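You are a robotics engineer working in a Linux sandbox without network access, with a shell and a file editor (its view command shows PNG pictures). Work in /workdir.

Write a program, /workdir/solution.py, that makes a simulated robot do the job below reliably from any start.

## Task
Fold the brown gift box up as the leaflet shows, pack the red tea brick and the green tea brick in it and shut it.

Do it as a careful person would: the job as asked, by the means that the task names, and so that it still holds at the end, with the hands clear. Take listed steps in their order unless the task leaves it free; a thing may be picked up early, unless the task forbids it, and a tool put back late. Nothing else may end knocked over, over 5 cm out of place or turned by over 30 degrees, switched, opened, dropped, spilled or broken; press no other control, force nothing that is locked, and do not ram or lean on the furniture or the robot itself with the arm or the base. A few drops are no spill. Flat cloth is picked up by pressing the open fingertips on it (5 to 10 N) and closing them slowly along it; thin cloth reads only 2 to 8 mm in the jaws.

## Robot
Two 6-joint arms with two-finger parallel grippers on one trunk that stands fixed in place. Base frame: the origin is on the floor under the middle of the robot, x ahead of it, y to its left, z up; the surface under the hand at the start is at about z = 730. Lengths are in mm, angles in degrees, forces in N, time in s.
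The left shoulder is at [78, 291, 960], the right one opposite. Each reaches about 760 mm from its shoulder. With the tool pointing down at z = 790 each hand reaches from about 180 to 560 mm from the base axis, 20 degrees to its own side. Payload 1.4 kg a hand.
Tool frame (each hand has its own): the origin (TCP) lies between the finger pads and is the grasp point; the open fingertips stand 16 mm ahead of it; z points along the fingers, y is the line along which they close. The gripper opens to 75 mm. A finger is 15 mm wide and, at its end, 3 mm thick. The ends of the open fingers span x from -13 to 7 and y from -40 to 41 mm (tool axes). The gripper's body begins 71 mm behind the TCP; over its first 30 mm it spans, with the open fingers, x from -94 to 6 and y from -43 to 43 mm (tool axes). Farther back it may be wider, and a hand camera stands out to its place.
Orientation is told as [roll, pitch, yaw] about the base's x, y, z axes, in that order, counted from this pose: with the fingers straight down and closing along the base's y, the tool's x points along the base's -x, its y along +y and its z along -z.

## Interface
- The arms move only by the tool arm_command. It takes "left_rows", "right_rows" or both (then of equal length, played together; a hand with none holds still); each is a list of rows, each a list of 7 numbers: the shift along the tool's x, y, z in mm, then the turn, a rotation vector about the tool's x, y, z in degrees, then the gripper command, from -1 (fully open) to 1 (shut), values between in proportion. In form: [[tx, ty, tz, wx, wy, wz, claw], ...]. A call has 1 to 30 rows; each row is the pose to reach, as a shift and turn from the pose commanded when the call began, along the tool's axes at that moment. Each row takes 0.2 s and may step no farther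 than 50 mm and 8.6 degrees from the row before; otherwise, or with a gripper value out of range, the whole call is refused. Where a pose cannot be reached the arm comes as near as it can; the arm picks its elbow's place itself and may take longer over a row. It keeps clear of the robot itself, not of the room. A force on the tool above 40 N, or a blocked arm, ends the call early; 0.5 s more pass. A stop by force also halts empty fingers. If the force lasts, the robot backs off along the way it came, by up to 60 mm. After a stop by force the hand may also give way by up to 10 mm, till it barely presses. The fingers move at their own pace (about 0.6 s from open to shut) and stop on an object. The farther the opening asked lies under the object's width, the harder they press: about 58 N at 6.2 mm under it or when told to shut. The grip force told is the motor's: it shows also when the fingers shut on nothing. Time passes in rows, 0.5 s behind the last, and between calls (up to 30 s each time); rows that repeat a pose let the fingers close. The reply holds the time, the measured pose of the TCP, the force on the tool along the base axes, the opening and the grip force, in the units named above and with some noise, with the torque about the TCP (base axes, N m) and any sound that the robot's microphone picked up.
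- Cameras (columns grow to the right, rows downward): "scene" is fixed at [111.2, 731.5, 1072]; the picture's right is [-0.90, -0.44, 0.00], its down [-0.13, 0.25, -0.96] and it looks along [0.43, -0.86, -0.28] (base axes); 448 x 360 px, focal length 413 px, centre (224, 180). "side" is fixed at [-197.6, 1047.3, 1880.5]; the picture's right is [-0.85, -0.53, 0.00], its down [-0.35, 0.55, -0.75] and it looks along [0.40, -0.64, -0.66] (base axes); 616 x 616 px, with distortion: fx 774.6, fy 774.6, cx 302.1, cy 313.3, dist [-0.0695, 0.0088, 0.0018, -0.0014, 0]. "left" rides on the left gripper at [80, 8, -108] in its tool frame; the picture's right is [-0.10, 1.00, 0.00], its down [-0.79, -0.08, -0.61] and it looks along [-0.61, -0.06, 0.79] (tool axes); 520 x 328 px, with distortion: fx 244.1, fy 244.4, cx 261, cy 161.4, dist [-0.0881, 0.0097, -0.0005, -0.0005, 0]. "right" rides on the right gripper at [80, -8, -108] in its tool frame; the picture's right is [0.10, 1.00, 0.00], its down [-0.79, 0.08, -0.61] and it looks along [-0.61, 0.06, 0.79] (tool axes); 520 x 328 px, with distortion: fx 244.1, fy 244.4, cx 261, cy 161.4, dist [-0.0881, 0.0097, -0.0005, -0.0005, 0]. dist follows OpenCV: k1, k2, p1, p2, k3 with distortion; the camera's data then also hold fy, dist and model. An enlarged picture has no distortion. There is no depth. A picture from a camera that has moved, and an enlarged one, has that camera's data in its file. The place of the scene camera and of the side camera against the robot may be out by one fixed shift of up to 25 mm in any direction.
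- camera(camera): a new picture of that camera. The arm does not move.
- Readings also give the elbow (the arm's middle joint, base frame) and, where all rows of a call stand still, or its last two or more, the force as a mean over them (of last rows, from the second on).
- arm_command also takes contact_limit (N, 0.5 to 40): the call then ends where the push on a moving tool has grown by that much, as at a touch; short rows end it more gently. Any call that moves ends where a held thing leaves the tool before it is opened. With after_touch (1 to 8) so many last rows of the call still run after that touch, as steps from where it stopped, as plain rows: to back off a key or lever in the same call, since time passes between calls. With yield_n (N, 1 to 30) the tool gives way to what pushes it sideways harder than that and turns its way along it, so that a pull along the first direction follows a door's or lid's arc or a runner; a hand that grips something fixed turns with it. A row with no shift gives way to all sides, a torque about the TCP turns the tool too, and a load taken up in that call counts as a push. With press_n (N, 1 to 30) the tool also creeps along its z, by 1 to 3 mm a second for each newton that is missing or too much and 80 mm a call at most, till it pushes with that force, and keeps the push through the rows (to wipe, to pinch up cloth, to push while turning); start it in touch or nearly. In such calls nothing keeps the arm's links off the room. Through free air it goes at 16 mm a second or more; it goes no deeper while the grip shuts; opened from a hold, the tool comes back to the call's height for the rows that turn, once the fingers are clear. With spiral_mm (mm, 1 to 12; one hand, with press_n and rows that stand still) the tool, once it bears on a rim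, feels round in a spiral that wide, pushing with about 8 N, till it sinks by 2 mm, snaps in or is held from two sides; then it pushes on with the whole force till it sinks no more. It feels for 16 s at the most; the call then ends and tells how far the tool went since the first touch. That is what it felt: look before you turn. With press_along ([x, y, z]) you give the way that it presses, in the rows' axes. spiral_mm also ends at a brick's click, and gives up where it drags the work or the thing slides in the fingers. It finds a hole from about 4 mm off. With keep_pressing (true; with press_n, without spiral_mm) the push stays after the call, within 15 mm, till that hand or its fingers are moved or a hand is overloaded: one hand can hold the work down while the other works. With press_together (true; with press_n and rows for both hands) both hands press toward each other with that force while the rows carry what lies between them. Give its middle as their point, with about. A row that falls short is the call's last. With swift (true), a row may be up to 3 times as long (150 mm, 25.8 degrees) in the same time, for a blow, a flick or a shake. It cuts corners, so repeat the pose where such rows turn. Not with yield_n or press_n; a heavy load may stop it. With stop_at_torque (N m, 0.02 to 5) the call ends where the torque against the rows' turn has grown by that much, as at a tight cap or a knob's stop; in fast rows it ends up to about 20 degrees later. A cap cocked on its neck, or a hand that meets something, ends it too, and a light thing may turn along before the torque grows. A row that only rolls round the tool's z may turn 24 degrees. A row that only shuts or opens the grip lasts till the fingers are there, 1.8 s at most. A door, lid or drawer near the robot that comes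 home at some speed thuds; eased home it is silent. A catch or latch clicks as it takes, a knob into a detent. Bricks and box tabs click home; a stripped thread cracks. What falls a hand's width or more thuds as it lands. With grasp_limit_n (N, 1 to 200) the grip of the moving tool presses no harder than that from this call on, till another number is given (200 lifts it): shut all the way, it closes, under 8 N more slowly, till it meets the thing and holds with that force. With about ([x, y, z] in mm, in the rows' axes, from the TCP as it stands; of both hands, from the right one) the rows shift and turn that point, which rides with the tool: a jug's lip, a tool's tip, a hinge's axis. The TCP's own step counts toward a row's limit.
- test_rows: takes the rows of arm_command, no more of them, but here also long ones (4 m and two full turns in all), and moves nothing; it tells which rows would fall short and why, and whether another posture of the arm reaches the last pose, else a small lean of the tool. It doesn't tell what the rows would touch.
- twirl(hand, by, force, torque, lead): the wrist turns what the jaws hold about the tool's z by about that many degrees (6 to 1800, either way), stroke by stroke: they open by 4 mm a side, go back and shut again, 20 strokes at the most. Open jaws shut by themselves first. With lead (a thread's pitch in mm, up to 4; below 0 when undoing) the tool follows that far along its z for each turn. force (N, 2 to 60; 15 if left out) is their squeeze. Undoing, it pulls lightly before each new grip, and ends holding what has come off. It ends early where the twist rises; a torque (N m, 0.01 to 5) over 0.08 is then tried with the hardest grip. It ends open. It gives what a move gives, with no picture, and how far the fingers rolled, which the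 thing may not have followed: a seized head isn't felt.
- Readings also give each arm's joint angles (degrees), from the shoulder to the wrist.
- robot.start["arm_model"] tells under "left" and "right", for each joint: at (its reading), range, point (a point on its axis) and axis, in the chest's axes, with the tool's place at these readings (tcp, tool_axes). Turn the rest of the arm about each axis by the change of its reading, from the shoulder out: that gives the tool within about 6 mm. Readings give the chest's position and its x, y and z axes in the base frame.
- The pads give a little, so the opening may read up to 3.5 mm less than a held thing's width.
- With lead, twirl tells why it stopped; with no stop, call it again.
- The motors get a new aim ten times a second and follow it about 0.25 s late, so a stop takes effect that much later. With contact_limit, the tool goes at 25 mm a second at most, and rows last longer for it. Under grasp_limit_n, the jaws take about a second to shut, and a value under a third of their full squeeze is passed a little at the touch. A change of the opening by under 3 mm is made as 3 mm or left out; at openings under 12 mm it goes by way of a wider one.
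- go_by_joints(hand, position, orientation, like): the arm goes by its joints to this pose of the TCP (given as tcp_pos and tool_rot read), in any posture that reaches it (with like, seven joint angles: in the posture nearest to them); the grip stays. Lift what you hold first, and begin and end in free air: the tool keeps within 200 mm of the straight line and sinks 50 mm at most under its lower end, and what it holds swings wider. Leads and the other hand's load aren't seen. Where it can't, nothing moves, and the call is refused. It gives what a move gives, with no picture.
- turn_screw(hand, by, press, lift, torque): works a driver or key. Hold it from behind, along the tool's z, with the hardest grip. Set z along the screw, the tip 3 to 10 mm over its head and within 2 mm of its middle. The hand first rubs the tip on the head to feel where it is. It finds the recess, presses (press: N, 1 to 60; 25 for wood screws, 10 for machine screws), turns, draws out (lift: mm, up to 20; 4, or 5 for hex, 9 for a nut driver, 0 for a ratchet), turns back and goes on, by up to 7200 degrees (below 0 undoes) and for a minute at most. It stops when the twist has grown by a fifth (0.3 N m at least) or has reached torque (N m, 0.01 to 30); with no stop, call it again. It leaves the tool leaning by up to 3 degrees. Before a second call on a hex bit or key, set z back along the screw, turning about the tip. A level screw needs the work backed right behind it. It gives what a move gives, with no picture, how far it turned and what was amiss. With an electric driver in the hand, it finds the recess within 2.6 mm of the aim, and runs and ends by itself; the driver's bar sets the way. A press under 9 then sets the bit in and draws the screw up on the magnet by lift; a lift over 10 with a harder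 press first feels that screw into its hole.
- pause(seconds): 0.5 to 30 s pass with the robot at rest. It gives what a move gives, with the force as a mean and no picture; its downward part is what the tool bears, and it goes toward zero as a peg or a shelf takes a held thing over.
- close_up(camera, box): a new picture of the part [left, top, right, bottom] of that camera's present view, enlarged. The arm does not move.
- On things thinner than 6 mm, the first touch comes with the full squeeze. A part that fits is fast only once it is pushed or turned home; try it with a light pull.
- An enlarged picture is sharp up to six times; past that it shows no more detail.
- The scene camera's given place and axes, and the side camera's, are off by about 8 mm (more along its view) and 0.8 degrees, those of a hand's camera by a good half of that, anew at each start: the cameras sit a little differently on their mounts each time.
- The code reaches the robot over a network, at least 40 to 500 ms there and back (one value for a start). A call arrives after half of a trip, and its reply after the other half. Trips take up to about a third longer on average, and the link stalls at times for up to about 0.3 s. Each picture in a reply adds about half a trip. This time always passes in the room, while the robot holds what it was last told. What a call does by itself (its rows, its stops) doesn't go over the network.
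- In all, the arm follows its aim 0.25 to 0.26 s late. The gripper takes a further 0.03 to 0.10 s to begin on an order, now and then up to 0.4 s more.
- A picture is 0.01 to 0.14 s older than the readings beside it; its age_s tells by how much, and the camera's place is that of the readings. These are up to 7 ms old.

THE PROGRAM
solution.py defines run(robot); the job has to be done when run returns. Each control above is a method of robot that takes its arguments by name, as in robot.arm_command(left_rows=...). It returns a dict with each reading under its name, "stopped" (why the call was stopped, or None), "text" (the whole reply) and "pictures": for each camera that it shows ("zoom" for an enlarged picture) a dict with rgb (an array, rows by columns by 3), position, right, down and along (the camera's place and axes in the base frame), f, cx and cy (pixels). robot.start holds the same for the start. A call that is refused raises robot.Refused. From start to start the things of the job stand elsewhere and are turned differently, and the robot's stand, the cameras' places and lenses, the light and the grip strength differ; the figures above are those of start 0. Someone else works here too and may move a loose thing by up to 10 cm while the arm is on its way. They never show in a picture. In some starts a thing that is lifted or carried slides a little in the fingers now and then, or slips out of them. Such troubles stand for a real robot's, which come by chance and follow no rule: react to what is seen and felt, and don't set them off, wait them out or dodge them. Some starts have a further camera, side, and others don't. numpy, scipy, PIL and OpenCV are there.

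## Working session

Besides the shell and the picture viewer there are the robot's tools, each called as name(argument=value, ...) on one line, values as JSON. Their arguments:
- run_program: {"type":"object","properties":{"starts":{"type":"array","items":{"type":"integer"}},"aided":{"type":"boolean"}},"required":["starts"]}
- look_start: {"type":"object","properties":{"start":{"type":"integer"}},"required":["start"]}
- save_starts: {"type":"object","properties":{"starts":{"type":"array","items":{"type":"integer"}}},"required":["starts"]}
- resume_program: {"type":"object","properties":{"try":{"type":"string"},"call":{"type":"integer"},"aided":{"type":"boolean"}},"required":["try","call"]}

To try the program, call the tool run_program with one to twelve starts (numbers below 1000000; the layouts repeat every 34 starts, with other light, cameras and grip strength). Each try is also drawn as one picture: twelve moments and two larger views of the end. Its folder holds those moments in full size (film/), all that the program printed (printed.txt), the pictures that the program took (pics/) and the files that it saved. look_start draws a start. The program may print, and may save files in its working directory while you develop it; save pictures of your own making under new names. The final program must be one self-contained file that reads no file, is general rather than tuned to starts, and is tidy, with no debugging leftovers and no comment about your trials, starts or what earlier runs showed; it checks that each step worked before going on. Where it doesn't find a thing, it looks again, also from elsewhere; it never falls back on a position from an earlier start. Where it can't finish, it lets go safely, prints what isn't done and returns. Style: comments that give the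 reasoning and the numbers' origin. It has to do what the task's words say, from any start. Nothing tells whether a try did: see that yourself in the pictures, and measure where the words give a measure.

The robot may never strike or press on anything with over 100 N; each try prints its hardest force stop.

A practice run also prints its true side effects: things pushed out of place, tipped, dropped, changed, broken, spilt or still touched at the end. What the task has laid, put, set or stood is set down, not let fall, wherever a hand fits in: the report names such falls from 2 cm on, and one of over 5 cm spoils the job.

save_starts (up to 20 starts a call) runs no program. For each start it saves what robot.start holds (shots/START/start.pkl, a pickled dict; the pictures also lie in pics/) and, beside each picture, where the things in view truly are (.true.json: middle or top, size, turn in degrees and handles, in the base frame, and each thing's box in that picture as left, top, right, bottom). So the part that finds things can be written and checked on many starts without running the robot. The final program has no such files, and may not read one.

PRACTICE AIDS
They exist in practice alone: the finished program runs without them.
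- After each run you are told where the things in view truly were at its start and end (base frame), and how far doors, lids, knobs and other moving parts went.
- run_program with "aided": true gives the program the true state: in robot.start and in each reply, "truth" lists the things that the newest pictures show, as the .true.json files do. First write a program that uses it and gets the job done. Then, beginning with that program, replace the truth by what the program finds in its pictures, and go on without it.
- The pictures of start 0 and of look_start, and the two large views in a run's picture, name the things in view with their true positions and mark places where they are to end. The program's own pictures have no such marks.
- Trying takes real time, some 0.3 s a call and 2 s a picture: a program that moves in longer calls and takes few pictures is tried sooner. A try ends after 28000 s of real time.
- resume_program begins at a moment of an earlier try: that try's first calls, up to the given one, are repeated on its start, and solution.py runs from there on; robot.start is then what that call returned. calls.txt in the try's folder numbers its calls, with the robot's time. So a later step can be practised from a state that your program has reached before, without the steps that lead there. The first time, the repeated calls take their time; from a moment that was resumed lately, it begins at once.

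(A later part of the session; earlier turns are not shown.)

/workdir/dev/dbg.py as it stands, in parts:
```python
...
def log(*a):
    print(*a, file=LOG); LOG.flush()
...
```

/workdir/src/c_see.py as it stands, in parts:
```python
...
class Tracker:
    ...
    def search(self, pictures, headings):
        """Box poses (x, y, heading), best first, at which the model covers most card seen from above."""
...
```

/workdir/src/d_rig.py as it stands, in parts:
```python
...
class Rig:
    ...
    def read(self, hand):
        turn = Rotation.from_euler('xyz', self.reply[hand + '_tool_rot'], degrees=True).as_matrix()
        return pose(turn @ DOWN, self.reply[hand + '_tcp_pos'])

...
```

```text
truly, parts that move: brown gift box right front ear turns from 90 (shut) to 0 (open) degrees: -0 at the start, -21.6 to 139.3 on the way, 81.5 at the end; brown gift box inner wall turns from 90 (shut) to 0 (open) degrees: 0 at the start, -0.1 to 109.8 on the way, 60.4 at the end; brown gift box wall top turns from 90 (shut) to 0 (open) degrees: -0 at the start, -0 to 98 on the way, 51.9 at the end; brown gift box front wall turns from 90 (shut) to 0 (open) degrees: -0 at the start, -0.3 to 91.8 on the way, 41 at the end; brown gift box right side turns from 90 (shut) to 0 (open) degrees: 0 at the start, 0 to 143.5 on the way, 86 at the end; brown gift box left front ear turns from 90 (shut) to 0 (open) degrees: -0 at the start, -13.9 to 139.1 on the way, 81.2 at the end; brown gift box right back ear turns from 90 (shut) to 0 (open) degrees: 0 at the start, -21.6 to 148.9 on the way, 88.5 at the end; brown gift box back wall turns from 90 (shut) to 0 (open) degrees: -0 at the start, -3.7 to 91.1 on the way, 39.3 at the end

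start 13: the program ran to its end; ended at 1405 s after 609 calls; force stops 0; side effects: none; picture: runs/048_start13/film.png
truly, at the start (base frame, mm): brown gift box middle [447.0, -110.0, 731.0], turned -120.0 degrees; red tea brick middle [436.0, 150.0, 741.0], turned 164.0 degrees; brown gift box inside top [448.0, -111.0, 733.0], turned -120.0 degrees; green tea brick middle [417.0, -307.0, 741.0], turned -72.0 degrees; brown gift box right front ear middle [321.0, -154.0, 731.0], turned to -0.0 degrees (shut 90.0, open 0.0); brown gift box right side middle [396.0, -198.0, 731.0], turned to 0.0 degrees (shut 90.0, open 0.0); brown gift box right back ear middle [471.0, -240.0, 731.0], turned to 0.0 degrees (shut 90.0, open 0.0); brown gift box front wall middle [372.0, -67.0, 731.0], turned to -0.0 degrees (shut 90.0, open 0.0); brown gift box wall top middle [352.0, -56.0, 731.0], turned to -0.0 degrees (shut 90.0, open 0.0); brown gift box inner wall middle [333.0, -44.0, 731.0], turned to 0.0 degrees (shut 90.0, open 0.0); brown gift box back wall middle [522.0, -153.0, 731.0], turned to -0.0 degrees (shut 90.0, open 0.0); brown gift box right lid wing middle [549.0, -274.0, 731.0], turned to 0.0 degrees (shut 90.0, open 0.0); brown gift box left front ear middle [421.0, 21.0, 731.0], turned to -0.0 degrees (shut 90.0, open 0.0); brown gift box left side middle [497.0, -22.0, 731.0], turned to 0.0 degrees (shut 90.0, open 0.0); brown gift box lid middle [592.0, -193.0, 731.0], turned to 0.0 degrees (shut 90.0, open 0.0); brown gift box left back ear middle [571.0, -65.0, 731.0], turned to 0.0 degrees (shut 90.0, open 0.0)
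truly, at the end (base frame, mm): brown gift box middle [352.0, 68.0, 731.0], turned -90.0 degrees; red tea brick middle [352.0, 97.0, 744.0], turned 89.0 degrees; brown gift box inside top [353.0, 68.0, 733.0], turned -90.0 degrees; green tea brick middle [385.0, -425.0, 741.0], turned -112.0 degrees; brown gift box left side middle [352.0, 151.0, 751.0], turned to 84.4 degrees (shut 90.0, open 0.0); brown gift box left front ear middle [285.0, 128.0, 753.0], turned to 81.5 degrees (shut 90.0, open 0.0); brown gift box left back ear middle [417.0, 129.0, 753.0], turned to 86.4 degrees (shut 90.0, open 0.0); brown gift box left lid wing middle [488.0, 143.0, 794.0], turned to 97.4 degrees (shut 90.0, open 0.0); brown gift box inner wall middle [278.0, 68.0, 773.0], turned to 61.5 degrees (shut 90.0, open 0.0); brown gift box wall top middle [260.0, 68.0, 764.0], turned to 51.6 degrees (shut 90.0, open 0.0); brown gift box front wall middle [272.0, 68.0, 746.0], turned to 47.9 degrees (shut 90.0, open 0.0); brown gift box back wall middle [438.0, 68.0, 734.0], turned to 6.7 degrees (shut 90.0, open 0.0); brown gift box right side middle [352.0, -16.0, 751.0], turned to 83.9 degrees (shut 90.0, open 0.0); brown gift box lid middle [497.0, 67.0, 783.0], turned to 42.7 degrees (shut 90.0, open 0.0); brown gift box lid flap middle [533.0, 67.0, 844.0], turned to 56.1 degrees (shut 90.0, open 0.0); brown gift box right front ear middle [285.0, 8.0, 753.0], turned to 81.7 degrees (shut 90.0, open 0.0)
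truly, parts that move: brown gift box right front ear turns from 90 (shut) to 0 (open) degrees: -0 at the start, -13.3 to 139.4 on the way, 81.7 at the end; brown gift box right side turns from 90 (shut) to 0 (open) degrees: 0 at the start, 0 to 140.6 on the way, 83.9 at the end; brown gift box right back ear turns from 90 (shut) to 0 (open) degrees: 0 at the start, -13.3 to 147.9 on the way, 86.8 at the end; brown gift box front wall turns from 90 (shut) to 0 (open) degrees: -0 at the start, -0.4 to 91.8 on the way, 47.9 at the end; brown gift box wall top turns from 90 (shut) to 0 (open) degrees: -0 at the start, -0 to 97.8 on the way, 51.6 at the end; brown gift box inner wall turns from 90 (shut) to 0 (open) degrees: 0 at the start, -0.2 to 109.6 on the way, 61.5 at the end; brown gift box back wall turns from 90 (shut) to 0 (open) degrees: -0 at the start, -1.4 to 26.7 on the way, 6.7 at the end; brown gift box right lid wing turns from 90 (shut) to 0 (open) degrees: 0 at the start, 0 to 164.1 on the way, 98.2 at the end

start 15: the program ran to its end; ended at 137 s after 72 calls; force stops 0; side effects: none; picture: runs/048_start15/film.png
truly, at the start (base frame, mm): brown gift box middle [494.0, 40.0, 731.0], turned -69.0 degrees; red tea brick middle [506.0, 301.0, 741.0], turned -108.0 degrees; brown gift box inside top [495.0, 40.0, 733.0], turned -69.0 degrees; green tea brick middle [558.0, -124.0, 741.0], turned 39.0 degrees; brown gift box left front ear middle [376.0, 102.0, 731.0], turned to -0.0 degrees (shut 90.0, open 0.0); brown gift box left side middle [457.0, 134.0, 731.0], turned to 0.0 degrees (shut 90.0, open 0.0); brown gift box left back ear middle [537.0, 165.0, 731.0], turned to 0.0 degrees (shut 90.0, open 0.0);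 brown gift box front wall middle [414.0, 8.0, 731.0], turned to -0.0 degrees (shut 90.0, open 0.0); brown gift box wall top middle [392.0, 0.0, 731.0], turned to -0.0 degrees (shut 90.0, open 0.0); brown gift box inner wall middle [371.0, -8.0, 731.0], turned to 0.0 degrees (shut 90.0, open 0.0); brown gift box back wall middle [574.0, 71.0, 731.0], turned to -0.0 degrees (shut 90.0, open 0.0); brown gift box left lid wing middle [619.0, 187.0, 731.0], turned to 0.0 degrees (shut 90.0, open 0.0); brown gift box right front ear middle [449.0, -86.0, 731.0], turned to -0.0 degrees (shut 90.0, open 0.0); brown gift box right side middle [531.0, -54.0, 731.0], turned to 0.0 degrees (shut 90.0, open 0.0); brown gift box lid middle [650.0, 101.0, 731.0], turned to 0.0 degrees (shut 90.0, open 0.0); brown gift box right back ear middle [610.0, -23.0, 731.0], turned to 0.0 degrees (shut 90.0, open 0.0)
truly, at the end (base frame, mm): brown gift box middle [494.0, 40.0, 731.0], turned -69.0 degrees; red tea brick middle [396.0, 430.0, 741.0], turned -69.0 degrees; brown gift box inside top [495.0, 40.0, 733.0], turned -69.0 degrees; green tea brick middle [558.0, -124.0, 741.0], turned 39.0 degrees; brown gift box left front ear middle [376.0, 102.0, 731.0], turned to -0.0 degrees (shut 90.0, open 0.0); brown gift box left side middle [457.0, 134.0, 731.0], turned to 0.0 degrees (shut 90.0, open 0.0); brown gift box left back ear middle [537.0, 165.0, 731.0], turned to 0.0 degrees (shut 90.0, open 0.0); brown gift box right front ear middle [449.0, -86.0, 731.0], turned to -0.0 degrees (shut 90.0, open 0.0); brown gift box left lid wing middle [619.0, 187.0, 731.0], turned to 0.0 degrees (shut 90.0, open 0.0)
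truly, parts that move: brown gift box left front ear turns from 90 (shut) to 0 (open) degrees: -0 at the start, -0 to -0 on the way, -0 at the end; brown gift box left side turns from 90 (shut) to 0 (open) degrees: 0 at the start, 0 to 0 on the way, 0 at the end; brown gift box left back ear turns from 90 (shut) to 0 (open) degrees: 0 at the start, 0 to 0 on the way, 0 at the end; brown gift box front wall turns from 90 (shut) to 0 (open) degrees: -0 at the start, -0 to -0 on the way, -0 at the end; brown gift box wall top turns from 90 (shut) to 0 (open) degrees: -0 at the start, -0 to -0 on the way, -0 at the end; brown gift box inner wall turns from 90 (shut) to 0 (open) degrees: 0 at the start, 0 to 0 on the way, 0 at the end; brown gift box back wall turns from 90 (shut) to 0 (open) degrees: -0 at the start, -0 to -0 on the way, -0 at the end; brown gift box left lid wing turns from 90 (shut) to 0 (open) degrees: 0 at the start, 0 to 0 on the way, 0 at the end
Stopped: room where the green brick lay: as the arm can: row 12 (row 12: joint 4 at its end (1 is at the shoulder); short by 31.0 mm and 2.0 degrees). Not done: room where the green brick lay, left side, right side, left front ear, right front ear, inner wall, front wall, tabs, left back ear, right back ear, left lid wing, right lid wing, lid flap, back wall, red tea brick, green tea brick, lid

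start 19: the program ran to its end; ended at 1388 s after 601 calls; force stops 0; side effects: none; picture: runs/048_start19/film.png
truly, at the start (base frame, mm): brown gift box middle [450.0, 32.0, 731.0], turned 134.0 degrees; red tea brick middle [419.0, 252.0, 741.0], turned 98.0 degrees; brown gift box inside top [449.0, 31.0, 733.0], turned 134.0 degrees; green tea brick middle [325.0, -233.0, 741.0], turned -111.0 degrees; brown gift box lid middle [329.0, -84.0, 731.0], turned to 0.0 degrees (shut 90.0, open 0.0); brown gift box lid flap middle [274.0, -136.0, 731.0], turned to 0.0 degrees (shut 90.0, open 0.0); brown gift box left lid wing middle [390.0, -151.0, 731.0], turned to 0.0 degrees (shut 90.0, open 0.0); brown gift box right lid wing middle [264.0, -19.0, 731.0], turned to 0.0 degrees (shut 90.0, open 0.0); brown gift box back wall middle [388.0, -28.0, 731.0], turned to -0.0 degrees (shut 90.0, open 0.0); brown gift box left back ear middle [458.0, -100.0, 731.0], turned to 0.0 degrees (shut 90.0, open 0.0); brown gift box right back ear middle [319.0, 46.0, 731.0], turned to 0.0 degrees (shut 90.0, open 0.0); brown gift box right side middle [381.0, 105.0, 731.0], turned to 0.0 degrees (shut 90.0, open 0.0); brown gift box left side middle [520.0, -42.0, 731.0], turned to 0.0 degrees (shut 90.0, open 0.0); brown gift box right front ear middle [444.0, 165.0, 731.0], turned to -0.0 degrees (shut 90.0, open 0.0); brown gift box front wall middle [513.0, 91.0, 731.0], turned to -0.0 degrees (shut 90.0, open 0.0); brown gift box wall top middle [529.0, 107.0, 731.0], turned to -0.0 degrees (shut 90.0, open 0.0)
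truly, at the end (base frame, mm): brown gift box middle [323.0, 74.0, 731.0], turned -23.0 degrees; red tea brick middle [399.0, 426.0, 741.0], turned 111.0 degrees; brown gift box inside top [324.0, 75.0, 733.0], turned -23.0 degrees; green tea brick middle [351.0, 66.0, 744.0], turned -22.0 degrees; brown gift box lid flap middle [398.0, 247.0, 848.0], turned to 55.9 degrees (shut 90.0, open 0.0); brown gift box left lid wing middle [309.0, 231.0, 803.0], turned to 96.9 degrees (shut 90.0, open 0.0); brown gift box lid middle [381.0, 208.0, 791.0], turned to 16.5 degrees (shut 90.0, open 0.0); brown gift box left back ear middle [289.0, 158.0, 756.0], turned to 88.5 degrees (shut 90.0, open 0.0); brown gift box right lid wing middle [448.0, 170.0, 803.0], turned to 94.8 degrees (shut 90.0, open 0.0); brown gift box back wall middle [356.0, 151.0, 740.0], turned to 26.7 degrees (shut 90.0, open 0.0); brown gift box left side middle [243.0, 108.0, 750.0], turned to 74.6 degrees (shut 90.0, open 0.0); brown gift box right back ear middle [405.0, 108.0, 753.0], turned to 86.4 degrees (shut 90.0, open 0.0); brown gift box left front ear middle [242.0, 48.0, 756.0], turned to 107.4 degrees (shut 90.0, open 0.0); brown gift box right side middle [400.0, 40.0, 751.0], turned to 82.8 degrees (shut 90.0, open 0.0)
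truly, parts that move: brown gift box lid turns from 90 (shut) to 0 (open) degrees: 0 at the start, -0.5 to 40.8 on the way, 16.5 at the end; brown gift box lid flap turns from 90 (shut) to 0 (open) degrees: 0 at the start, 0 to 100.2 on the way, 55.9 at the end; brown gift box left lid wing turns from 90 (shut) to 0 (open) degrees: 0 at the start, 0 to 162 on the way, 96.9 at the end; brown gift box right lid wing turns from 90 (shut) to 0 (open) degrees: 0 at the start, 0 to 158.9 on the way, 94.8 at the end; brown gift box back wall turns from 90 (shut) to 0 (open) degrees: -0 at the start, -7.5 to 78.1 on the way, 26.7 at the end; brown gift box left back ear turns from 90 (shut) to 0 (open) degrees: 0 at the start, -11.7 to 151.8 on the way, 88.5 at the end; brown gift box right back ear turns from 90 (shut) to 0 (open) degrees: 0 at the start, -17.3 to 147.4 on the way, 86.4 at the end; brown gift box right side turns from 90 (shut) to 0 (open) degrees: 0 at the start, 0 to 142 on the way, 82.8 at the end
Stopped: moving the box: the jaws have missed the card. Not done: red tea brick, lid

start 32: the program ran to its end; ended at 1433 s after 644 calls; force stops 0; side effects: gift box lid is still touched; gift box right back ear is still touched; picture: runs/048_start32/film.png
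truly, at the start (base frame, mm): brown gift box middle [503.0, -6.0, 731.0], turned 94.0 degrees; red tea brick middle [417.0, 222.0, 741.0], turned -136.0 degrees; brown gift box inside top [502.0, -6.0, 733.0], turned 94.0 degrees; green tea brick middle [436.0, -252.0, 741.0], turned -102.0 degrees; brown gift box right lid wing middle [328.0, 73.0, 731.0], turned to 0.0 degrees (shut 90.0, open 0.0); brown gift box right back ear middle [411.0, 89.0, 731.0], turned to 0.0 degrees (shut 90.0, open 0.0); brown gift box lid middle [337.0, -18.0, 731.0], turned to 0.0 degrees (shut 90.0, open 0.0); brown gift box lid flap middle [260.0, -23.0, 731.0], turned to 0.0 degrees (shut 90.0, open 0.0); brown gift box back wall middle [417.0, -12.0, 731.0], turned to -0.0 degrees (shut 90.0, open 0.0); brown gift box right side middle [496.0, 95.0, 731.0], turned to 0.0 degrees (shut 90.0, open 0.0); brown gift box left lid wing middle [341.0, -109.0, 731.0], turned to 0.0 degrees (shut 90.0, open 0.0); brown gift box left back ear middle [425.0, -112.0, 731.0], turned to 0.0 degrees (shut 90.0, open 0.0); brown gift box right front ear middle [583.0, 101.0, 731.0], turned to -0.0 degrees (shut 90.0, open 0.0); brown gift box left side middle [511.0, -107.0, 731.0], turned to 0.0 degrees (shut 90.0, open 0.0); brown gift box front wall middle [589.0, 0.0, 731.0], turned to -0.0 degrees (shut 90.0, open 0.0); brown gift box wall top middle [612.0, 2.0, 731.0], turned to -0.0 degrees (shut 90.0, open 0.0)
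truly, at the end (base frame, mm): brown gift box middle [466.0, 50.0, 742.0], turned 115.0 degrees; red tea brick middle [393.0, 420.0, 741.0], turned -69.0 degrees; brown gift box inside top [465.0, 49.0, 743.0], turned 115.0 degrees; green tea brick middle [401.0, -423.0, 741.0], turned -110.0 degrees; brown gift box right back ear middle [394.0, 92.0, 754.0], turned to 146.2 degrees (shut 90.0, open 0.0); brown gift box right side middle [429.0, 122.0, 761.0], turned to 89.3 degrees (shut 90.0, open 0.0); brown gift box left lid wing middle [353.0, -105.0, 732.0], turned to 0.7 degrees (shut 90.0, open 0.0); brown gift box lid middle [316.0, -21.0, 731.0], turned to -0.0 degrees (shut 90.0, open 0.0); brown gift box lid flap middle [252.0, -52.0, 744.0], turned to 52.8 degrees (shut 90.0, open 0.0); brown gift box back wall middle [389.0, 13.0, 731.0], turned to 8.8 degrees (shut 90.0, open 0.0); brown gift box right front ear middle [497.0, 128.0, 771.0], turned to 85.1 degrees (shut 90.0, open 0.0); brown gift box inner wall middle [530.0, 80.0, 794.0], turned to 62.2 degrees (shut 90.0, open 0.0); brown gift box front wall middle [537.0, 83.0, 767.0], turned to 41.8 degrees (shut 90.0, open 0.0); brown gift box left back ear middle [432.0, -34.0, 753.0], turned to 85.7 degrees (shut 90.0, open 0.0); brown gift box wall top middle [548.0, 88.0, 786.0], turned to 52.4 degrees (shut 90.0, open 0.0); brown gift box left side middle [499.0, -27.0, 761.0], turned to 84.7 degrees (shut 90.0, open 0.0)
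truly, parts that move: brown gift box right lid wing turns from 90 (shut) to 0 (open) degrees: 0 at the start, 0 to 0.4 on the way, 0.4 at the end; brown gift box right back ear turns from 90 (shut) to 0 (open) degrees: 0 at the start, -9.1 to 146.2 on the way, 146.2 at the end; brown gift box lid turns from 90 (shut) to 0 (open) degrees: 0 at the start, -0.3 to 4.6 on the way, -0 at the end; brown gift box lid flap turns from 90 (shut) to 0 (open) degrees: 0 at the start, 0 to 96.1 on the way, 52.8 at the end; brown gift box back wall turns from 90 (shut) to 0 (open) degrees: -0 at the start, -6 to 8.8 on the way, 8.8 at the end; brown gift box right side turns from 90 (shut) to 0 (open) degrees: 0 at the start, 0 to 138.6 on the way, 89.3 at the end; brown gift box left lid wing turns from 90 (shut) to 0 (open) degrees: 0 at the start, 0 to 1.1 on the way, 0.7 at the end; brown gift box left back ear turns from 90 (shut) to 0 (open) degrees: 0 at the start, -20.6 to 147.4 on the way, 85.7 at the end
```

```bash
cd /workdir; for s in 1 2 3 4 5 7 9 11 13 15 19 32; do echo "--- $s"; grep -h "== mark\|AGAIN\|STUCK\|WALL" runs/048_start$s/log.txt | sed -E 's/== mark (.*) call [0-9]+ t([0-9]+) wall([0-9]+) cpu([0-9]+) mb([0-9]+)/\1@\2/; s/^AGAIN c[0-9]+ t[0-9]+.* B\[[^]]*\]-?[0-9]+( tilt[0-9]+)?( [A-Z]+=-?[0-9]+)*/!/; s/room where the //; s/ brick lay//; s/left /L/; s/right /R/' | cut -c1-60 | tr '\n' ';'; echo; grep "== mark" runs/048_start$s/log.txt | tail -1 | grep -o "t[0-9]* wall.*"; done
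```

```text
--- 1
red@34;green@59;Rside@237;moved@263;Lside@402;Lfront ear@444;Rfront ear@493;inner wall@532;! front wall stopped in row 5 (Rhand): the force on the tool;recovered@590;! front wall stopped in row 15 (Rhand): the force on the too;recovered@658;! front wall the box is not where it was;recovered@740;! front wall stopped in row 16 (Rhand): the force on the too;recovered@812;! front wall stopped in row 5 (Rhand): the force on the tool;STUCK front wall: stopped in row 5 (Rhand): the force on the;
t812 wall1615 cpu58 mb138
--- 2
red@33;green@56;Lside@188;moved@214;moved@238;Rside@444;Rfront ear@486;Lfront ear@532;inner wall@627;front wall@682;tabs@783;Rback ear@833;moved@882;Lback ear@929;lid flap@1023;Llid wing@1160;moved@1193;WALL 630;
t1193 wall2167 cpu64 mb139
--- 3
red@38;green@65;Lside@186;Rside@337;moved@388;Rfront ear@434;Lfront ear@481;inner wall@522;! front wall stopped in row 10 (Lhand): the force on the too;recovered@570;front wall@637;! tabs the front wall does not lock;recovered@717;! tabs the front wall does not lock;recovered@805;! tabs stopped in row 3 (Lhand): the held thing left the too;recovered@869;! tabs the front wall does not lock;recovered@959;! tabs the front wall does not lock;STUCK tabs: the front wall does not lock;
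t959 wall1882 cpu70 mb137
--- 4
red@34;green@59;Lside@193;moved@214;Rside@351;Lfront ear@394;Rfront ear@442;inner wall@478;front wall@534;tabs@602;moved@629;Rback ear@679;moved@729;Lback ear@774;lid flap@846;! Llid wing stopped in row 23 (left hand): the held thing le;recovered@916;moved@942;Llid wing@1020;Rlid wing@1125;moved@1144;back wall@1194;red tea brick@1220;moved@1242;green tea brick@1267;lid@1350;
t1350 wall2380 cpu79 mb142
--- 5
red@34;green@54;Rside@178;Lside@279;moved@304;Rfront ear@342;Lfront ear@382;inner wall@418;front wall@468;! tabs the front wall does not lock;recovered@536;! tabs the front wall does not lock;recovered@602;! tabs the front wall does not lock;recovered@671;! tabs the front wall does not lock;recovered@743;! tabs the front wall does not lock;STUCK tabs: the front wall does not lock;
t743 wall1439 cpu57 mb139
--- 7
red@35;green@58;Lside@199;moved@227;Rside@372;Rfront ear@417;Lfront ear@466;inner wall@537;! front wall stopped in row 5 (Lhand): the force on the tool;recovered@600;! front wall stopped in row 6 (Lhand): the force on the tool;recovered@676;! front wall stopped in row 7 (Lhand): the force on the tool;recovered@751;! front wall stopped in row 6 (Lhand): the force on the tool;recovered@825;! front wall stopped in row 5 (Lhand): the force on the tool;STUCK front wall: stopped in row 5 (Lhand): the force on the;
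t825 wall1511 cpu59 mb141
--- 9
red@34;green@56;Rside@162;moved@190;Lside@335;Lfront ear@380;Rfront ear@431;inner wall@502;! front wall stopped in row 5 (Rhand): the force on the tool;recovered@565;! front wall stopped in row 9 (Rhand): the held thing Lthe t;recovered@632;front wall@702;! tabs the front wall does not lock;recovered@783;! tabs stopped in row 5 (Lhand): the force on the tool passe;recovered@851;tabs@966;Lback ear@1017;moved@1047;Rback ear@1096;! lid flap stopped in row 20 (Rhand): the held thing Lthe to;recovered@1248;lid flap@1298;moved@1328;WALL 624;
t1328 wall2315 cpu91 mb140
--- 11
red@34;green@53;Rside@216;moved@236;Lside@358;Rfront ear@399;Lfront ear@443;inner wall@476;front wall@524;tabs@613;Lback ear@657;moved@708;Rback ear@749;! lid flap stopped in row 24 (Rhand): the held thing Lthe to;recovered@878;lid flap@917;moved@939;Llid wing@1036;Rlid wing@1158;moved@1178;Rback ear@1218;back wall@1268;! red tea brick the box is not where it was;recovered@1315;moved@1362;! red tea brick the box is not where it was;recovered@1397;green tea brick@1423;red tea brick@1446;moved@1467;WALL 682;
t1467 wall2582 cpu88 mb143
--- 13
red@34;green@54;Rside@155;moved@181;Lside@285;Rfront ear@330;Lfront ear@378;inner wall@414;front wall@466;tabs@560;Lback ear@607;moved@659;Rback ear@704;lid flap@774;Rlid wing@903;moved@936;Llid wing@1139;! back wall the lid still lies flat;recovered@1193;back wall@1252;! green tea brick the box is not where it was;recovered@1302;! green tea brick as the arm can: row 1 (row 1: the arm woul;recovered@1352;moved@1374;red tea brick@1399;WALL 609;
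t1399 wall2633 cpu80 mb143
--- 15
red@35;! green as the arm can: row 15 (row 15: joint 4 at its end (;recovered@55;! green as the arm can: row 12 (row 12: joint 4 at its end (;recovered@75;! green as the arm can: row 12 (row 12: joint 4 at its end (;recovered@98;! green as the arm can: row 12 (row 12: joint 4 at its end (;recovered@119;! green as the arm can: row 12 (row 12: joint 4 at its end (;STUCK green: as the arm can: row 12 (row 12: joint 4 at its ;
t119 wall240 cpu12 mb124
--- 19
red@32;green@62;Rside@167;moved@193;Lside@320;Lfront ear@361;Rfront ear@409;inner wall@446;! front wall stopped in row 4 (Rhand): the held thing Lthe t;recovered@501;front wall@562;tabs@619;Lback ear@672;moved@700;! Rback ear the box is not where it was;recovered@736;Rback ear@784;lid flap@887;Rlid wing@1018;moved@1051;Llid wing@1184;back wall@1235;green tea brick@1286;! moving the box the box is not where it was;recovered@1307;! moving the box the box is not where it was;recovered@1327;! moving the box the box is not where it was;recovered@1346;! moving the box the box is not where it was;recovered@1366;! moving the box the jaws have missed the card;STUCK moving the box: the jaws have missed the card;
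t1366 wall2375 cpu89 mb144
--- 32
red@32;green@52;Lside@188;moved@232;Rside@387;Rfront ear@427;Lfront ear@471;inner wall@532;moved@557;front wall@610;! tabs the front wall does not lock;recovered@680;tabs@773;Rback ear@818;moved@864;Lback ear@905;! lid flap the lid flap does not stay up;recovered@1172;lid flap@1238;moved@1283;! Rback ear the jaws have missed the card;recovered@1322;! Rback ear the jaws have missed the card;recovered@1361;! Rback ear the jaws have missed the card;recovered@1402;WALL 644;
t1402 wall2475 cpu105 mb137
```

```bash
cd /workdir; cat > dev/seg.py <<'E'
"""seg.py RUN starts(comma) 'from-regex' 'to-regex' [nth] [width]"""
import sys,re
run,starts,a,b=sys.argv[1:5]; nth=int(sys.argv[5]) if len(sys.argv)>5 else 0; W=int(sys.argv[6]) if len(sys.argv)>6 else 170
for s in starts.split(','):
    L=open(f'/workdir/runs/{int(run):03d}_start{s}/log.txt').read().split('\n')
    idx=[i for i,l in enumerate(L) if re.search(a,l)]
    if len(idx)<=nth: continue
    print('-----',s)
    for l in L[idx[nth]:]:
        l=re.sub(r' g\d+','',l); l=re.sub(r' wall\d+ cpu.*','',l); l=re.sub(r' err\[.*?\]','',l) if '-e' not in sys.argv else l
        l=l.replace('(the readings are from after the stop); the commanded pose is now the measured one','').replace('-0 ','0 ').replace('-0]','0]')
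        print(l[:W])
        if l is not L[idx[nth]] and re.search(b,l) and not re.search(a,l): break
E
python3 dev/seg.py 48 4,1,7,9,3,19,5 'WORK inner wall' 'mark (front wall|recov)' 0 150
```

```text
----- 4
WORK inner wall left 15
  look left c192 met0.72 box[439.0 167.0 -74.4]
touch -4 [-1.3 -2.3 -0.0] [-0.2 -0.2 -1.0] [0 0 7]
rolled c200 t471 l:F[2 2 28] w38.8 B[437 172]-74 FW=0 WT=9 IW=18 [3.1 1.7]
pinch top c201 t475 l:F[4 1 27] w37.8 B[437 172]-74 LFE=83 LS=88 WT=6 IW=37 [3.3 3.3]
pinched c203 t478 l:F[0 0 -1] w51.1 B[436 176]-74 LFE=82 LS=86 WT=1 IW=14 True
== mark inner wall call 203 t478
WORK front wall left 12
  look right c206 met0.88 box[439.4 169.2 -74.3]
hold c209 t494 r:F[5 -4 19] w0.0 B[436 176]-74
  look left c211 met0.69 box[438.4 169.3 -74.0]
touch -1 [-1.4 -2.6 0.0] [-0.2 -0.1 0.1] [0 2 5]
ploughed c218 t508 l:F[-5 1 1] w36.4 r:F[5 -3 18] w0.0 B[436 177]-74 WT=2 IW=18
raised c219 t512 l:F[-4 1 1] w36.0 r:F[5 -2 18] w0.0 B[437 177]-74 LFE=84 RFE=83 LS=84 RS=84 FW=58 WT=10 IW=28
deep c220 t515 l:F[-3 -2 0] w22.4 r:F[4 -3 18] w0.0 B[437 177]-74 LFE=82 RFE=82 FW=46 WT=2 IW=16
bent c221 t519 l:F[-3 2 20] w22.4 r:F[5 -2 18] w0.0 B[437 177]-74 FW=0 WT=62 IW=26 [-24.7 3.7]
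clamped c222 t521 l:F[-2 1 18] w2.4 r:F[5 -2 18] w0.0 B[437 177]-74 WT=84 IW=9 [-42.1 4.2]
creased c223 t526 l:F[-1 2 17] w2.4 r:F[5 -3 18] w0.0 B[437 177]-74 WT=99 IW=15 [-40.9 7.0]
  look left c225 met0.59 box[438.7 169.4 -73.8]
front up c226 t534 l:F[1 1 -1] w36.4 r:F[-1 2 -1] w0.0 B[434 174]-73 FW=17 WT=55 IW=14
== mark front wall call 226 t534
----- 1
WORK inner wall right 15
  look right c211 met0.78 box[421.3 -149.9 119.2] LBE=-4/1
touch -4 [1.8 -1.9 -0.0] [0.1 -0.4 -0.0] [-1 -1 7]
rolled c220 t524 r:F[2 -3 28] w38.6 B[422 -151]118 FW=0 WT=9 IW=19 [5.7 0.3]
pinch top c221 t529 r:F[3 -1 28] w37.5 B[422 -151]118 WT=8 IW=36 RFE=82 RS=88 [6.2 0.7]
pinched c223 t532 r:F[1 3 0] w50.8 B[424 -154]119 WT=1 IW=14 RFE=81 RS=86 True
== mark inner wall call 223 t532
WORK front wall right 10
  look left c226 met0.86 box[422.2 -152.3 119.1]
hold c228 t547 l:F[6 -1 21] w0.0 B[424 -154]118 BW=0 LID=0
  look right c230 met0.81 box[421.8 -152.8 118.9]
touch -4 [0.9 -0.2 -0.0] [0.3 -0.5 2.4] [-1 -2 10]
ploughed c237 t561 l:F[5 -1 20] w0.0 r:F[-4 -2 -2] w36.1 B[424 -155]118 FW=2 WT=2 IW=16
raised c238 t566 l:F[5 -1 18] w0.0 r:F[-4 -1 1] w36.1 B[424 -155]118 LFE=84 LS=82 FW=62 WT=8 IW=25 RFE=84 RS=84
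deep c239 t568 l:F[4 -2 18] w0.0 r:F[-1 -1 0] w22.3 B[424 -155]118 LFE=82 FW=47 WT=2 IW=16 RFE=82
bent c240 t573 l:F[4 -2 17] w0.0 r:F[-2 1 31] w23.7 B[424 -155]118 FW=39 WT=14 IW=30 [-10.7 5.3]
clamped c241 t575 l:F[4 -1 17] w0.0 r:F[2 1 30] w3.5 B[425 -156]118 LFE=87 LS=80 FW=78 WT=0 IW=11 RFE=87 RS=82 [-8.4 8.1]
  # 242 ['stopped in row 5 (right hand): the force on the tool passed its limit at 46 N ']
AGAIN c242 t576 l:F[4 -2 7] w0.0 r:F[1 0 16] w2.5 B[425 -156]118 LFE=98 LS=79 FW=92 WT=-2 IW=9 RFE=100 RS=81 front wall stopped in row 5 (right hand):
overlook c251 t590 B[409 -130]116 LFE=82 FW=45 WT=6 IW=16 RFE=82 0.71 [407.2 -132.1 115.2] FW=44 WT=2 IW=16 LS=82 LFE=81 RS=85 RFE=79 RBE=-8
== mark recovered call 251 t590
----- 7
WORK inner wall left 15
  look left c195 met0.84 box[417.9 152.9 -119.3]
touch -4 [-0.4 -3.2 0.0] [1.0 0.4 -0.4] [1 1 5]
rolled c204 t498 l:F[1 3 26] w39.5 B[418 159]-120 FW=0 WT=9 IW=18 [4.5 -0.4]
pinch top c205 t503 l:F[5 2 19] w0.0 B[422 165]-119 WT=1 IW=3 [-4.0 1.6]
pinched c207 t506 l:F[2 -1 1] w51.0 B[421 164]-119 False
  look left c209 met0.79 box[420.4 158.2 -118.6]
touch -4 [-0.6 -1.5 -0.0] [-0.0 -0.3 -0.3] [-2 0 5]
rolled c218 t529 l:F[2 3 28] w39.4 B[421 164]-119 WT=8 IW=21 [4.5 -0.4]
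pinch top c219 t533 l:F[4 1 27] w37.8 B[421 164]-119 LFE=81 WT=6 IW=37 [3.6 0.6]
pinched c221 t537 l:F[1 -1 0] w51.0 B[425 167]-119 LFE=80 WT=1 IW=15 True
== mark inner wall call 221 t537
WORK front wall left 10
  look right c224 met0.88 box[423.5 159.3 -118.5]
hold c227 t554 r:F[8 1 21] w0.0 B[425 167]-119
  look left c229 met0.81 box[423.9 159.6 -118.5]
touch -4 [-0.7 -2.2 -0.0] [0.4 -1.0 0.2] [-2 2 7]
ploughed c237 t570 l:F[-4 1 0] w36.2 r:F[5 1 18] w0.0 B[426 169]-119 FW=2 WT=2 IW=17
raised c238 t574 l:F[-5 2 1] w36.2 r:F[5 1 18] w0.0 B[426 169]-119 LFE=83 FW=60 WT=9 LS=82 IW=27 RFE=83 RS=82
deep c239 t577 l:F[-3 0 0] w22.2 r:F[5 1 18] w0.0 B[426 169]-119 LFE=82 FW=46 WT=2 IW=17 RFE=81
bent c240 t582 l:F[-2 -1 30] w23.7 r:F[4 1 17] w0.0 B[426 169]-119 FW=35 WT=18 IW=29 [-14.3 6.1]
clamped c241 t583 l:F[-1 -2 29] w17.8 r:F[5 1 18] w0.0 B[426 169]-119 WT=48 IW=17 [-26.1 8.3]
  # 242 ['stopped in row 5 (left hand): the force on the tool passed its limit at 48 N ']
AGAIN c242 t585 l:F[1 -2 22] w15.7 r:F[4 1 6] w0.0 B[426 170]-119 FW=51 WT=43 front wall stopped in row 5 (left hand): the force on the tool passed it
overlook c251 t600 B[422 163]-118 FW=41 WT=21 LS=80 IW=15 RS=80 0.74 [409.4 135.1 -115.7] FW=41 WT=27 IW=2 LS=85 LFE=76 RS=83 RFE=79
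== mark recovered call 251 t600
----- 9
WORK inner wall right 15
  look right c178 met0.76 box[394.0 -155.3 120.7]
touch -4 [0.0 -0.9 -0.0] [-0.6 1.6 -0.2] [-2 0 6]
rolled c187 t463 r:F[0 -1 25] w39.1 B[392 -146]120 IW=17 WT=10 [5.0 0.6]
pinch top c188 t467 r:F[4 -1 20] w0.0 B[395 -150]120 IW=9 WT=1 [-2.9 2.8]
pinched c190 t471 r:F[0 2 0] w51.0 B[394 -149]120 False
  look right c192 met0.68 box[395.5 -158.7 120.3]
touch -4 [2.4 1.6 -0.0] [-0.4 -1.7 -0.6] [-2 0 5]
rolled c201 t494 r:F[0 -3 26] w37.4 B[394 -149]120 IW=31 WT=6 [3.5 0.4]
pinch top c202 t498 r:F[1 -3 24] w33.3 B[394 -149]120 IW=49 WT=2 [-1.8 1.7]
pinched c204 t502 r:F[1 2 0] w51.7 B[394 -150]120 IW=21 WT=0 True
== mark inner wall call 204 t502
WORK front wall right 10
  look left c207 met0.76 box[397.2 -158.9 120.5]
hold c210 t518 l:F[8 -1 21] w0.0 B[394 -150]120
  look right c212 met0.77 box[397.1 -158.0 120.6]
touch -4 [0.1 2.2 -0.0] [0.2 1.3 0.6] [-1 -1 6]
ploughed c220 t535 l:F[5 -1 18] w0.0 r:F[-2 -1 -1] w35.7 B[395 -152]120 IW=22 WT=1 FW=2
raised c221 t539 l:F[6 -1 18] w0.0 r:F[-4 -1 2] w35.7 B[395 -152]120 LS=84 RFE=83 IW=36 WT=8 FW=60 RS=83 LFE=84
deep c222 t542 l:F[5 0 18] w0.0 r:F[-2 1 1] w22.1 B[395 -152]120 RFE=82 IW=23 WT=2 FW=48 LFE=82
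bent c223 t547 l:F[5 -1 18] w0.0 r:F[-3 2 29] w23.1 B[395 -152]120 IW=27 WT=20 FW=37 [-15.2 5.3]
clamped c224 t549 l:F[5 -1 18] w0.0 r:F[-1 3 29] w19.4 B[395 -152]120 IW=23 WT=45 FW=36 [-27.5 6.4]
  # 225 ['stopped in row 5 (right hand): the force on the tool passed its limit at 47 N ']
AGAIN c225 t551 l:F[5 -1 7] w0.0 r:F[1 3 21] w17.7 B[395 -152]120 WT=44 FW=51 front wall stopped in row 5 (right hand): the force on the tool passed i
overlook c234 t565 B[388 -142]118 WT=22 FW=29 0.70 [395.8 -151.6 118.9] FW=31 WT=24 IW=14 LS=84 LFE=79 LBE=-4 RS=85 RFE=79 RBE=-5
== mark recovered call 234 t565
----- 3
WORK inner wall left 15
  look left c187 met0.86 box[398.9 5.8 -102.7] RBE=-8/1
touch -1 [1.5 -2.5 -0.0] [0.4 -0.4 1.4] [2 1 4]
rolled c195 t513 l:F[-1 3 26] w39.3 B[398 9]-103 WT=9 IW=18 [2.2 2.2]
pinch top c196 t518 l:F[2 4 25] w38.0 B[398 9]-103 WT=7 IW=36 [-0.1 3.9]
pinched c198 t522 l:F[1 1 0] w51.3 B[396 11]-103 WT=1 IW=14 True
== mark inner wall call 198 t522
WORK front wall left 12
  look right c201 met0.82 box[396.8 8.3 -101.7] RBE=-8/1
hold c203 t536 r:F[8 -3 24] w0.0 B[397 12]-103
  look left c205 met0.70 box[397.0 8.3 -101.7] RBE=-8/1
touch -4 [2.0 -2.0 0.0] [-0.2 -0.0 0.3] [1 2 6]
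  # 213 ['stopped in row 10 (left hand): the force on the tool passed its limit at 40 N ']
AGAIN c213 t555 l:F[1 -1 0] w36.0 r:F[3 -1 6] w0.0 B[398 14]-103 front wall stopped in row 10 (left hand): the force on the tool passed its limit at 4
overlook c222 t570 B[398 14]-103 0.80 [404.3 17.4 -102.0] IW=12 LS=85 LFE=78 LBE=-7 RS=84 RFE=78 RBE=-7
== mark recovered call 222 t570
----- 19
WORK inner wall right 15
  look right c181 met0.65 box[410.7 -153.4 124.5] LBE=-7/1
touch -7 [0.6 0.1 -0.0] [-0.0 0.9 -1.6] [0 0 5]
rolled c190 t438 r:F[-1 -1 23] w39.1 B[411 -146]125 BW=-1 FW=0 WT=10 IW=17 [6.7 -4.1]
pinch top c191 t442 r:F[-1 -1 20] w33.5 B[411 -146]125 RS=88 RFE=78 WT=5 IW=35 [1.0 -3.2]
pinched c193 t446 r:F[1 4 0] w50.9 B[411 -146]124 LID=1 RS=85 RFE=74 WT=-1 IW=13 True
== mark inner wall call 193 t446
WORK front wall right 6
  look left c196 met0.69 box[411.0 -152.7 124.4]
hold c198 t460 l:F[7 -2 21] w0.0 B[411 -146]124 BW=0
  look right c200 met0.83 box[410.9 -153.0 124.3]
touch 1.5 [-0.9 2.4 -0.0] [2.3 1.3 4.4] [-2 -1 4]
ploughed c206 t473 l:F[5 -2 18] w0.0 r:F[-5 -2 0] w36.1 B[412 -148]124 FW=3 WT=3 IW=17
raised c207 t477 l:F[5 -2 18] w0.0 r:F[-4 -1 2] w36.0 B[412 -148]124 RS=79 LS=82 RFE=82 FW=62 WT=9 LFE=83 IW=26
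deep c208 t480 l:F[5 -2 18] w0.0 r:F[-2 1 1] w22.2 B[412 -148]124 FW=49 WT=1 LFE=81 IW=16
bent c209 t484 l:F[5 -2 17] w0.0 r:F[-3 -2 18] w23.0 B[412 -148]124 FW=9 WT=49 IW=28 [-20.1 -0.1]
clamped c210 t486 l:F[5 -1 18] w0.0 r:F[-2 -1 13] w10.6 B[412 -148]124 WT=82 IW=11 [-34.0 2.4]
  # 211 ['stopped in row 4 (right hand): the held thing left the tool; the commanded pose is now the measured one']
AGAIN c211 t487 l:F[3 -1 7] w0.0 r:F[0 2 4] w2.5 B[412 -148]124 FW=0 WT=92 IW=12 front wall stopped in row 4 (right hand): the held thing left the too
overlook c220 t501 B[411 -148]124 FW=20 WT=47 IW=16 0.79 [412.7 -153.4 123.1] FW=13 WT=59 IW=5 LS=84 LFE=80 RS=85 RFE=77 RBE=-5
== mark recovered call 220 t501
----- 5
WORK inner wall left 15
  look left c182 met0.83 box[388.0 4.4 -104.3]
touch -7 [1.7 -2.2 -0.0] [0.5 0.8 -1.6] [0 1 9]
rolled c192 t411 l:F[0 2 27] w39.4 B[387 3]-104 WT=10 IW=17 [4.5 1.3]
pinch top c193 t415 l:F[3 2 26] w38.1 B[387 3]-104 WT=7 IW=37 [3.2 2.8]
pinched c195 t418 l:F[1 2 -1] w51.3 B[388 7]-104 WT=1 IW=14 True
== mark inner wall call 195 t418
WORK front wall left 12
  look right c198 met0.95 box[386.8 7.0 -104.0]
hold c200 t431 r:F[9 -4 26] w0.0 B[388 7]-104
  look left c202 met0.71 box[386.9 7.6 -104.0]
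touch -4 [1.3 -2.4 -0.0] [0.1 0.5 -0.7] [0 2 5]
ploughed c209 t444 l:F[-2 2 -1] w35.7 r:F[6 -2 18] w0.0 B[390 10]-104 FW=2 WT=2 IW=18
raised c210 t448 l:F[-3 1 1] w35.7 r:F[5 -2 19] w0.0 B[390 10]-104 RFE=83 RS=83 FW=60 WT=9 IW=26 LFE=84 LS=83
deep c211 t451 l:F[-2 0 0] w22.1 r:F[4 -3 18] w0.0 B[390 10]-104 RFE=82 FW=47 WT=2 IW=16 LFE=82
bent c212 t455 l:F[-4 2 26] w23.8 r:F[4 -2 17] w0.0 B[390 10]-104 FW=16 WT=45 IW=25 [-22.6 7.0]
clamped c213 t456 l:F[-3 2 21] w17.7 r:F[5 -2 18] w0.0 B[390 10]-104 FW=11 WT=80 IW=15 [-34.1 7.2]
creased c214 t461 l:F[2 2 30] w17.7 r:F[4 -2 16] w0.0 B[390 10]-104 FW=31 WT=83 [-34.5 13.6]
  look left c216 met0.62 box[386.9 7.8 -103.8] WT=53/48
front up c217 t468 l:F[0 2 -1] w36.4 r:F[0 0 -1] w0.0 B[387 7]-104 FW=25 WT=48 IW=13
== mark front wall call 217 t468
```

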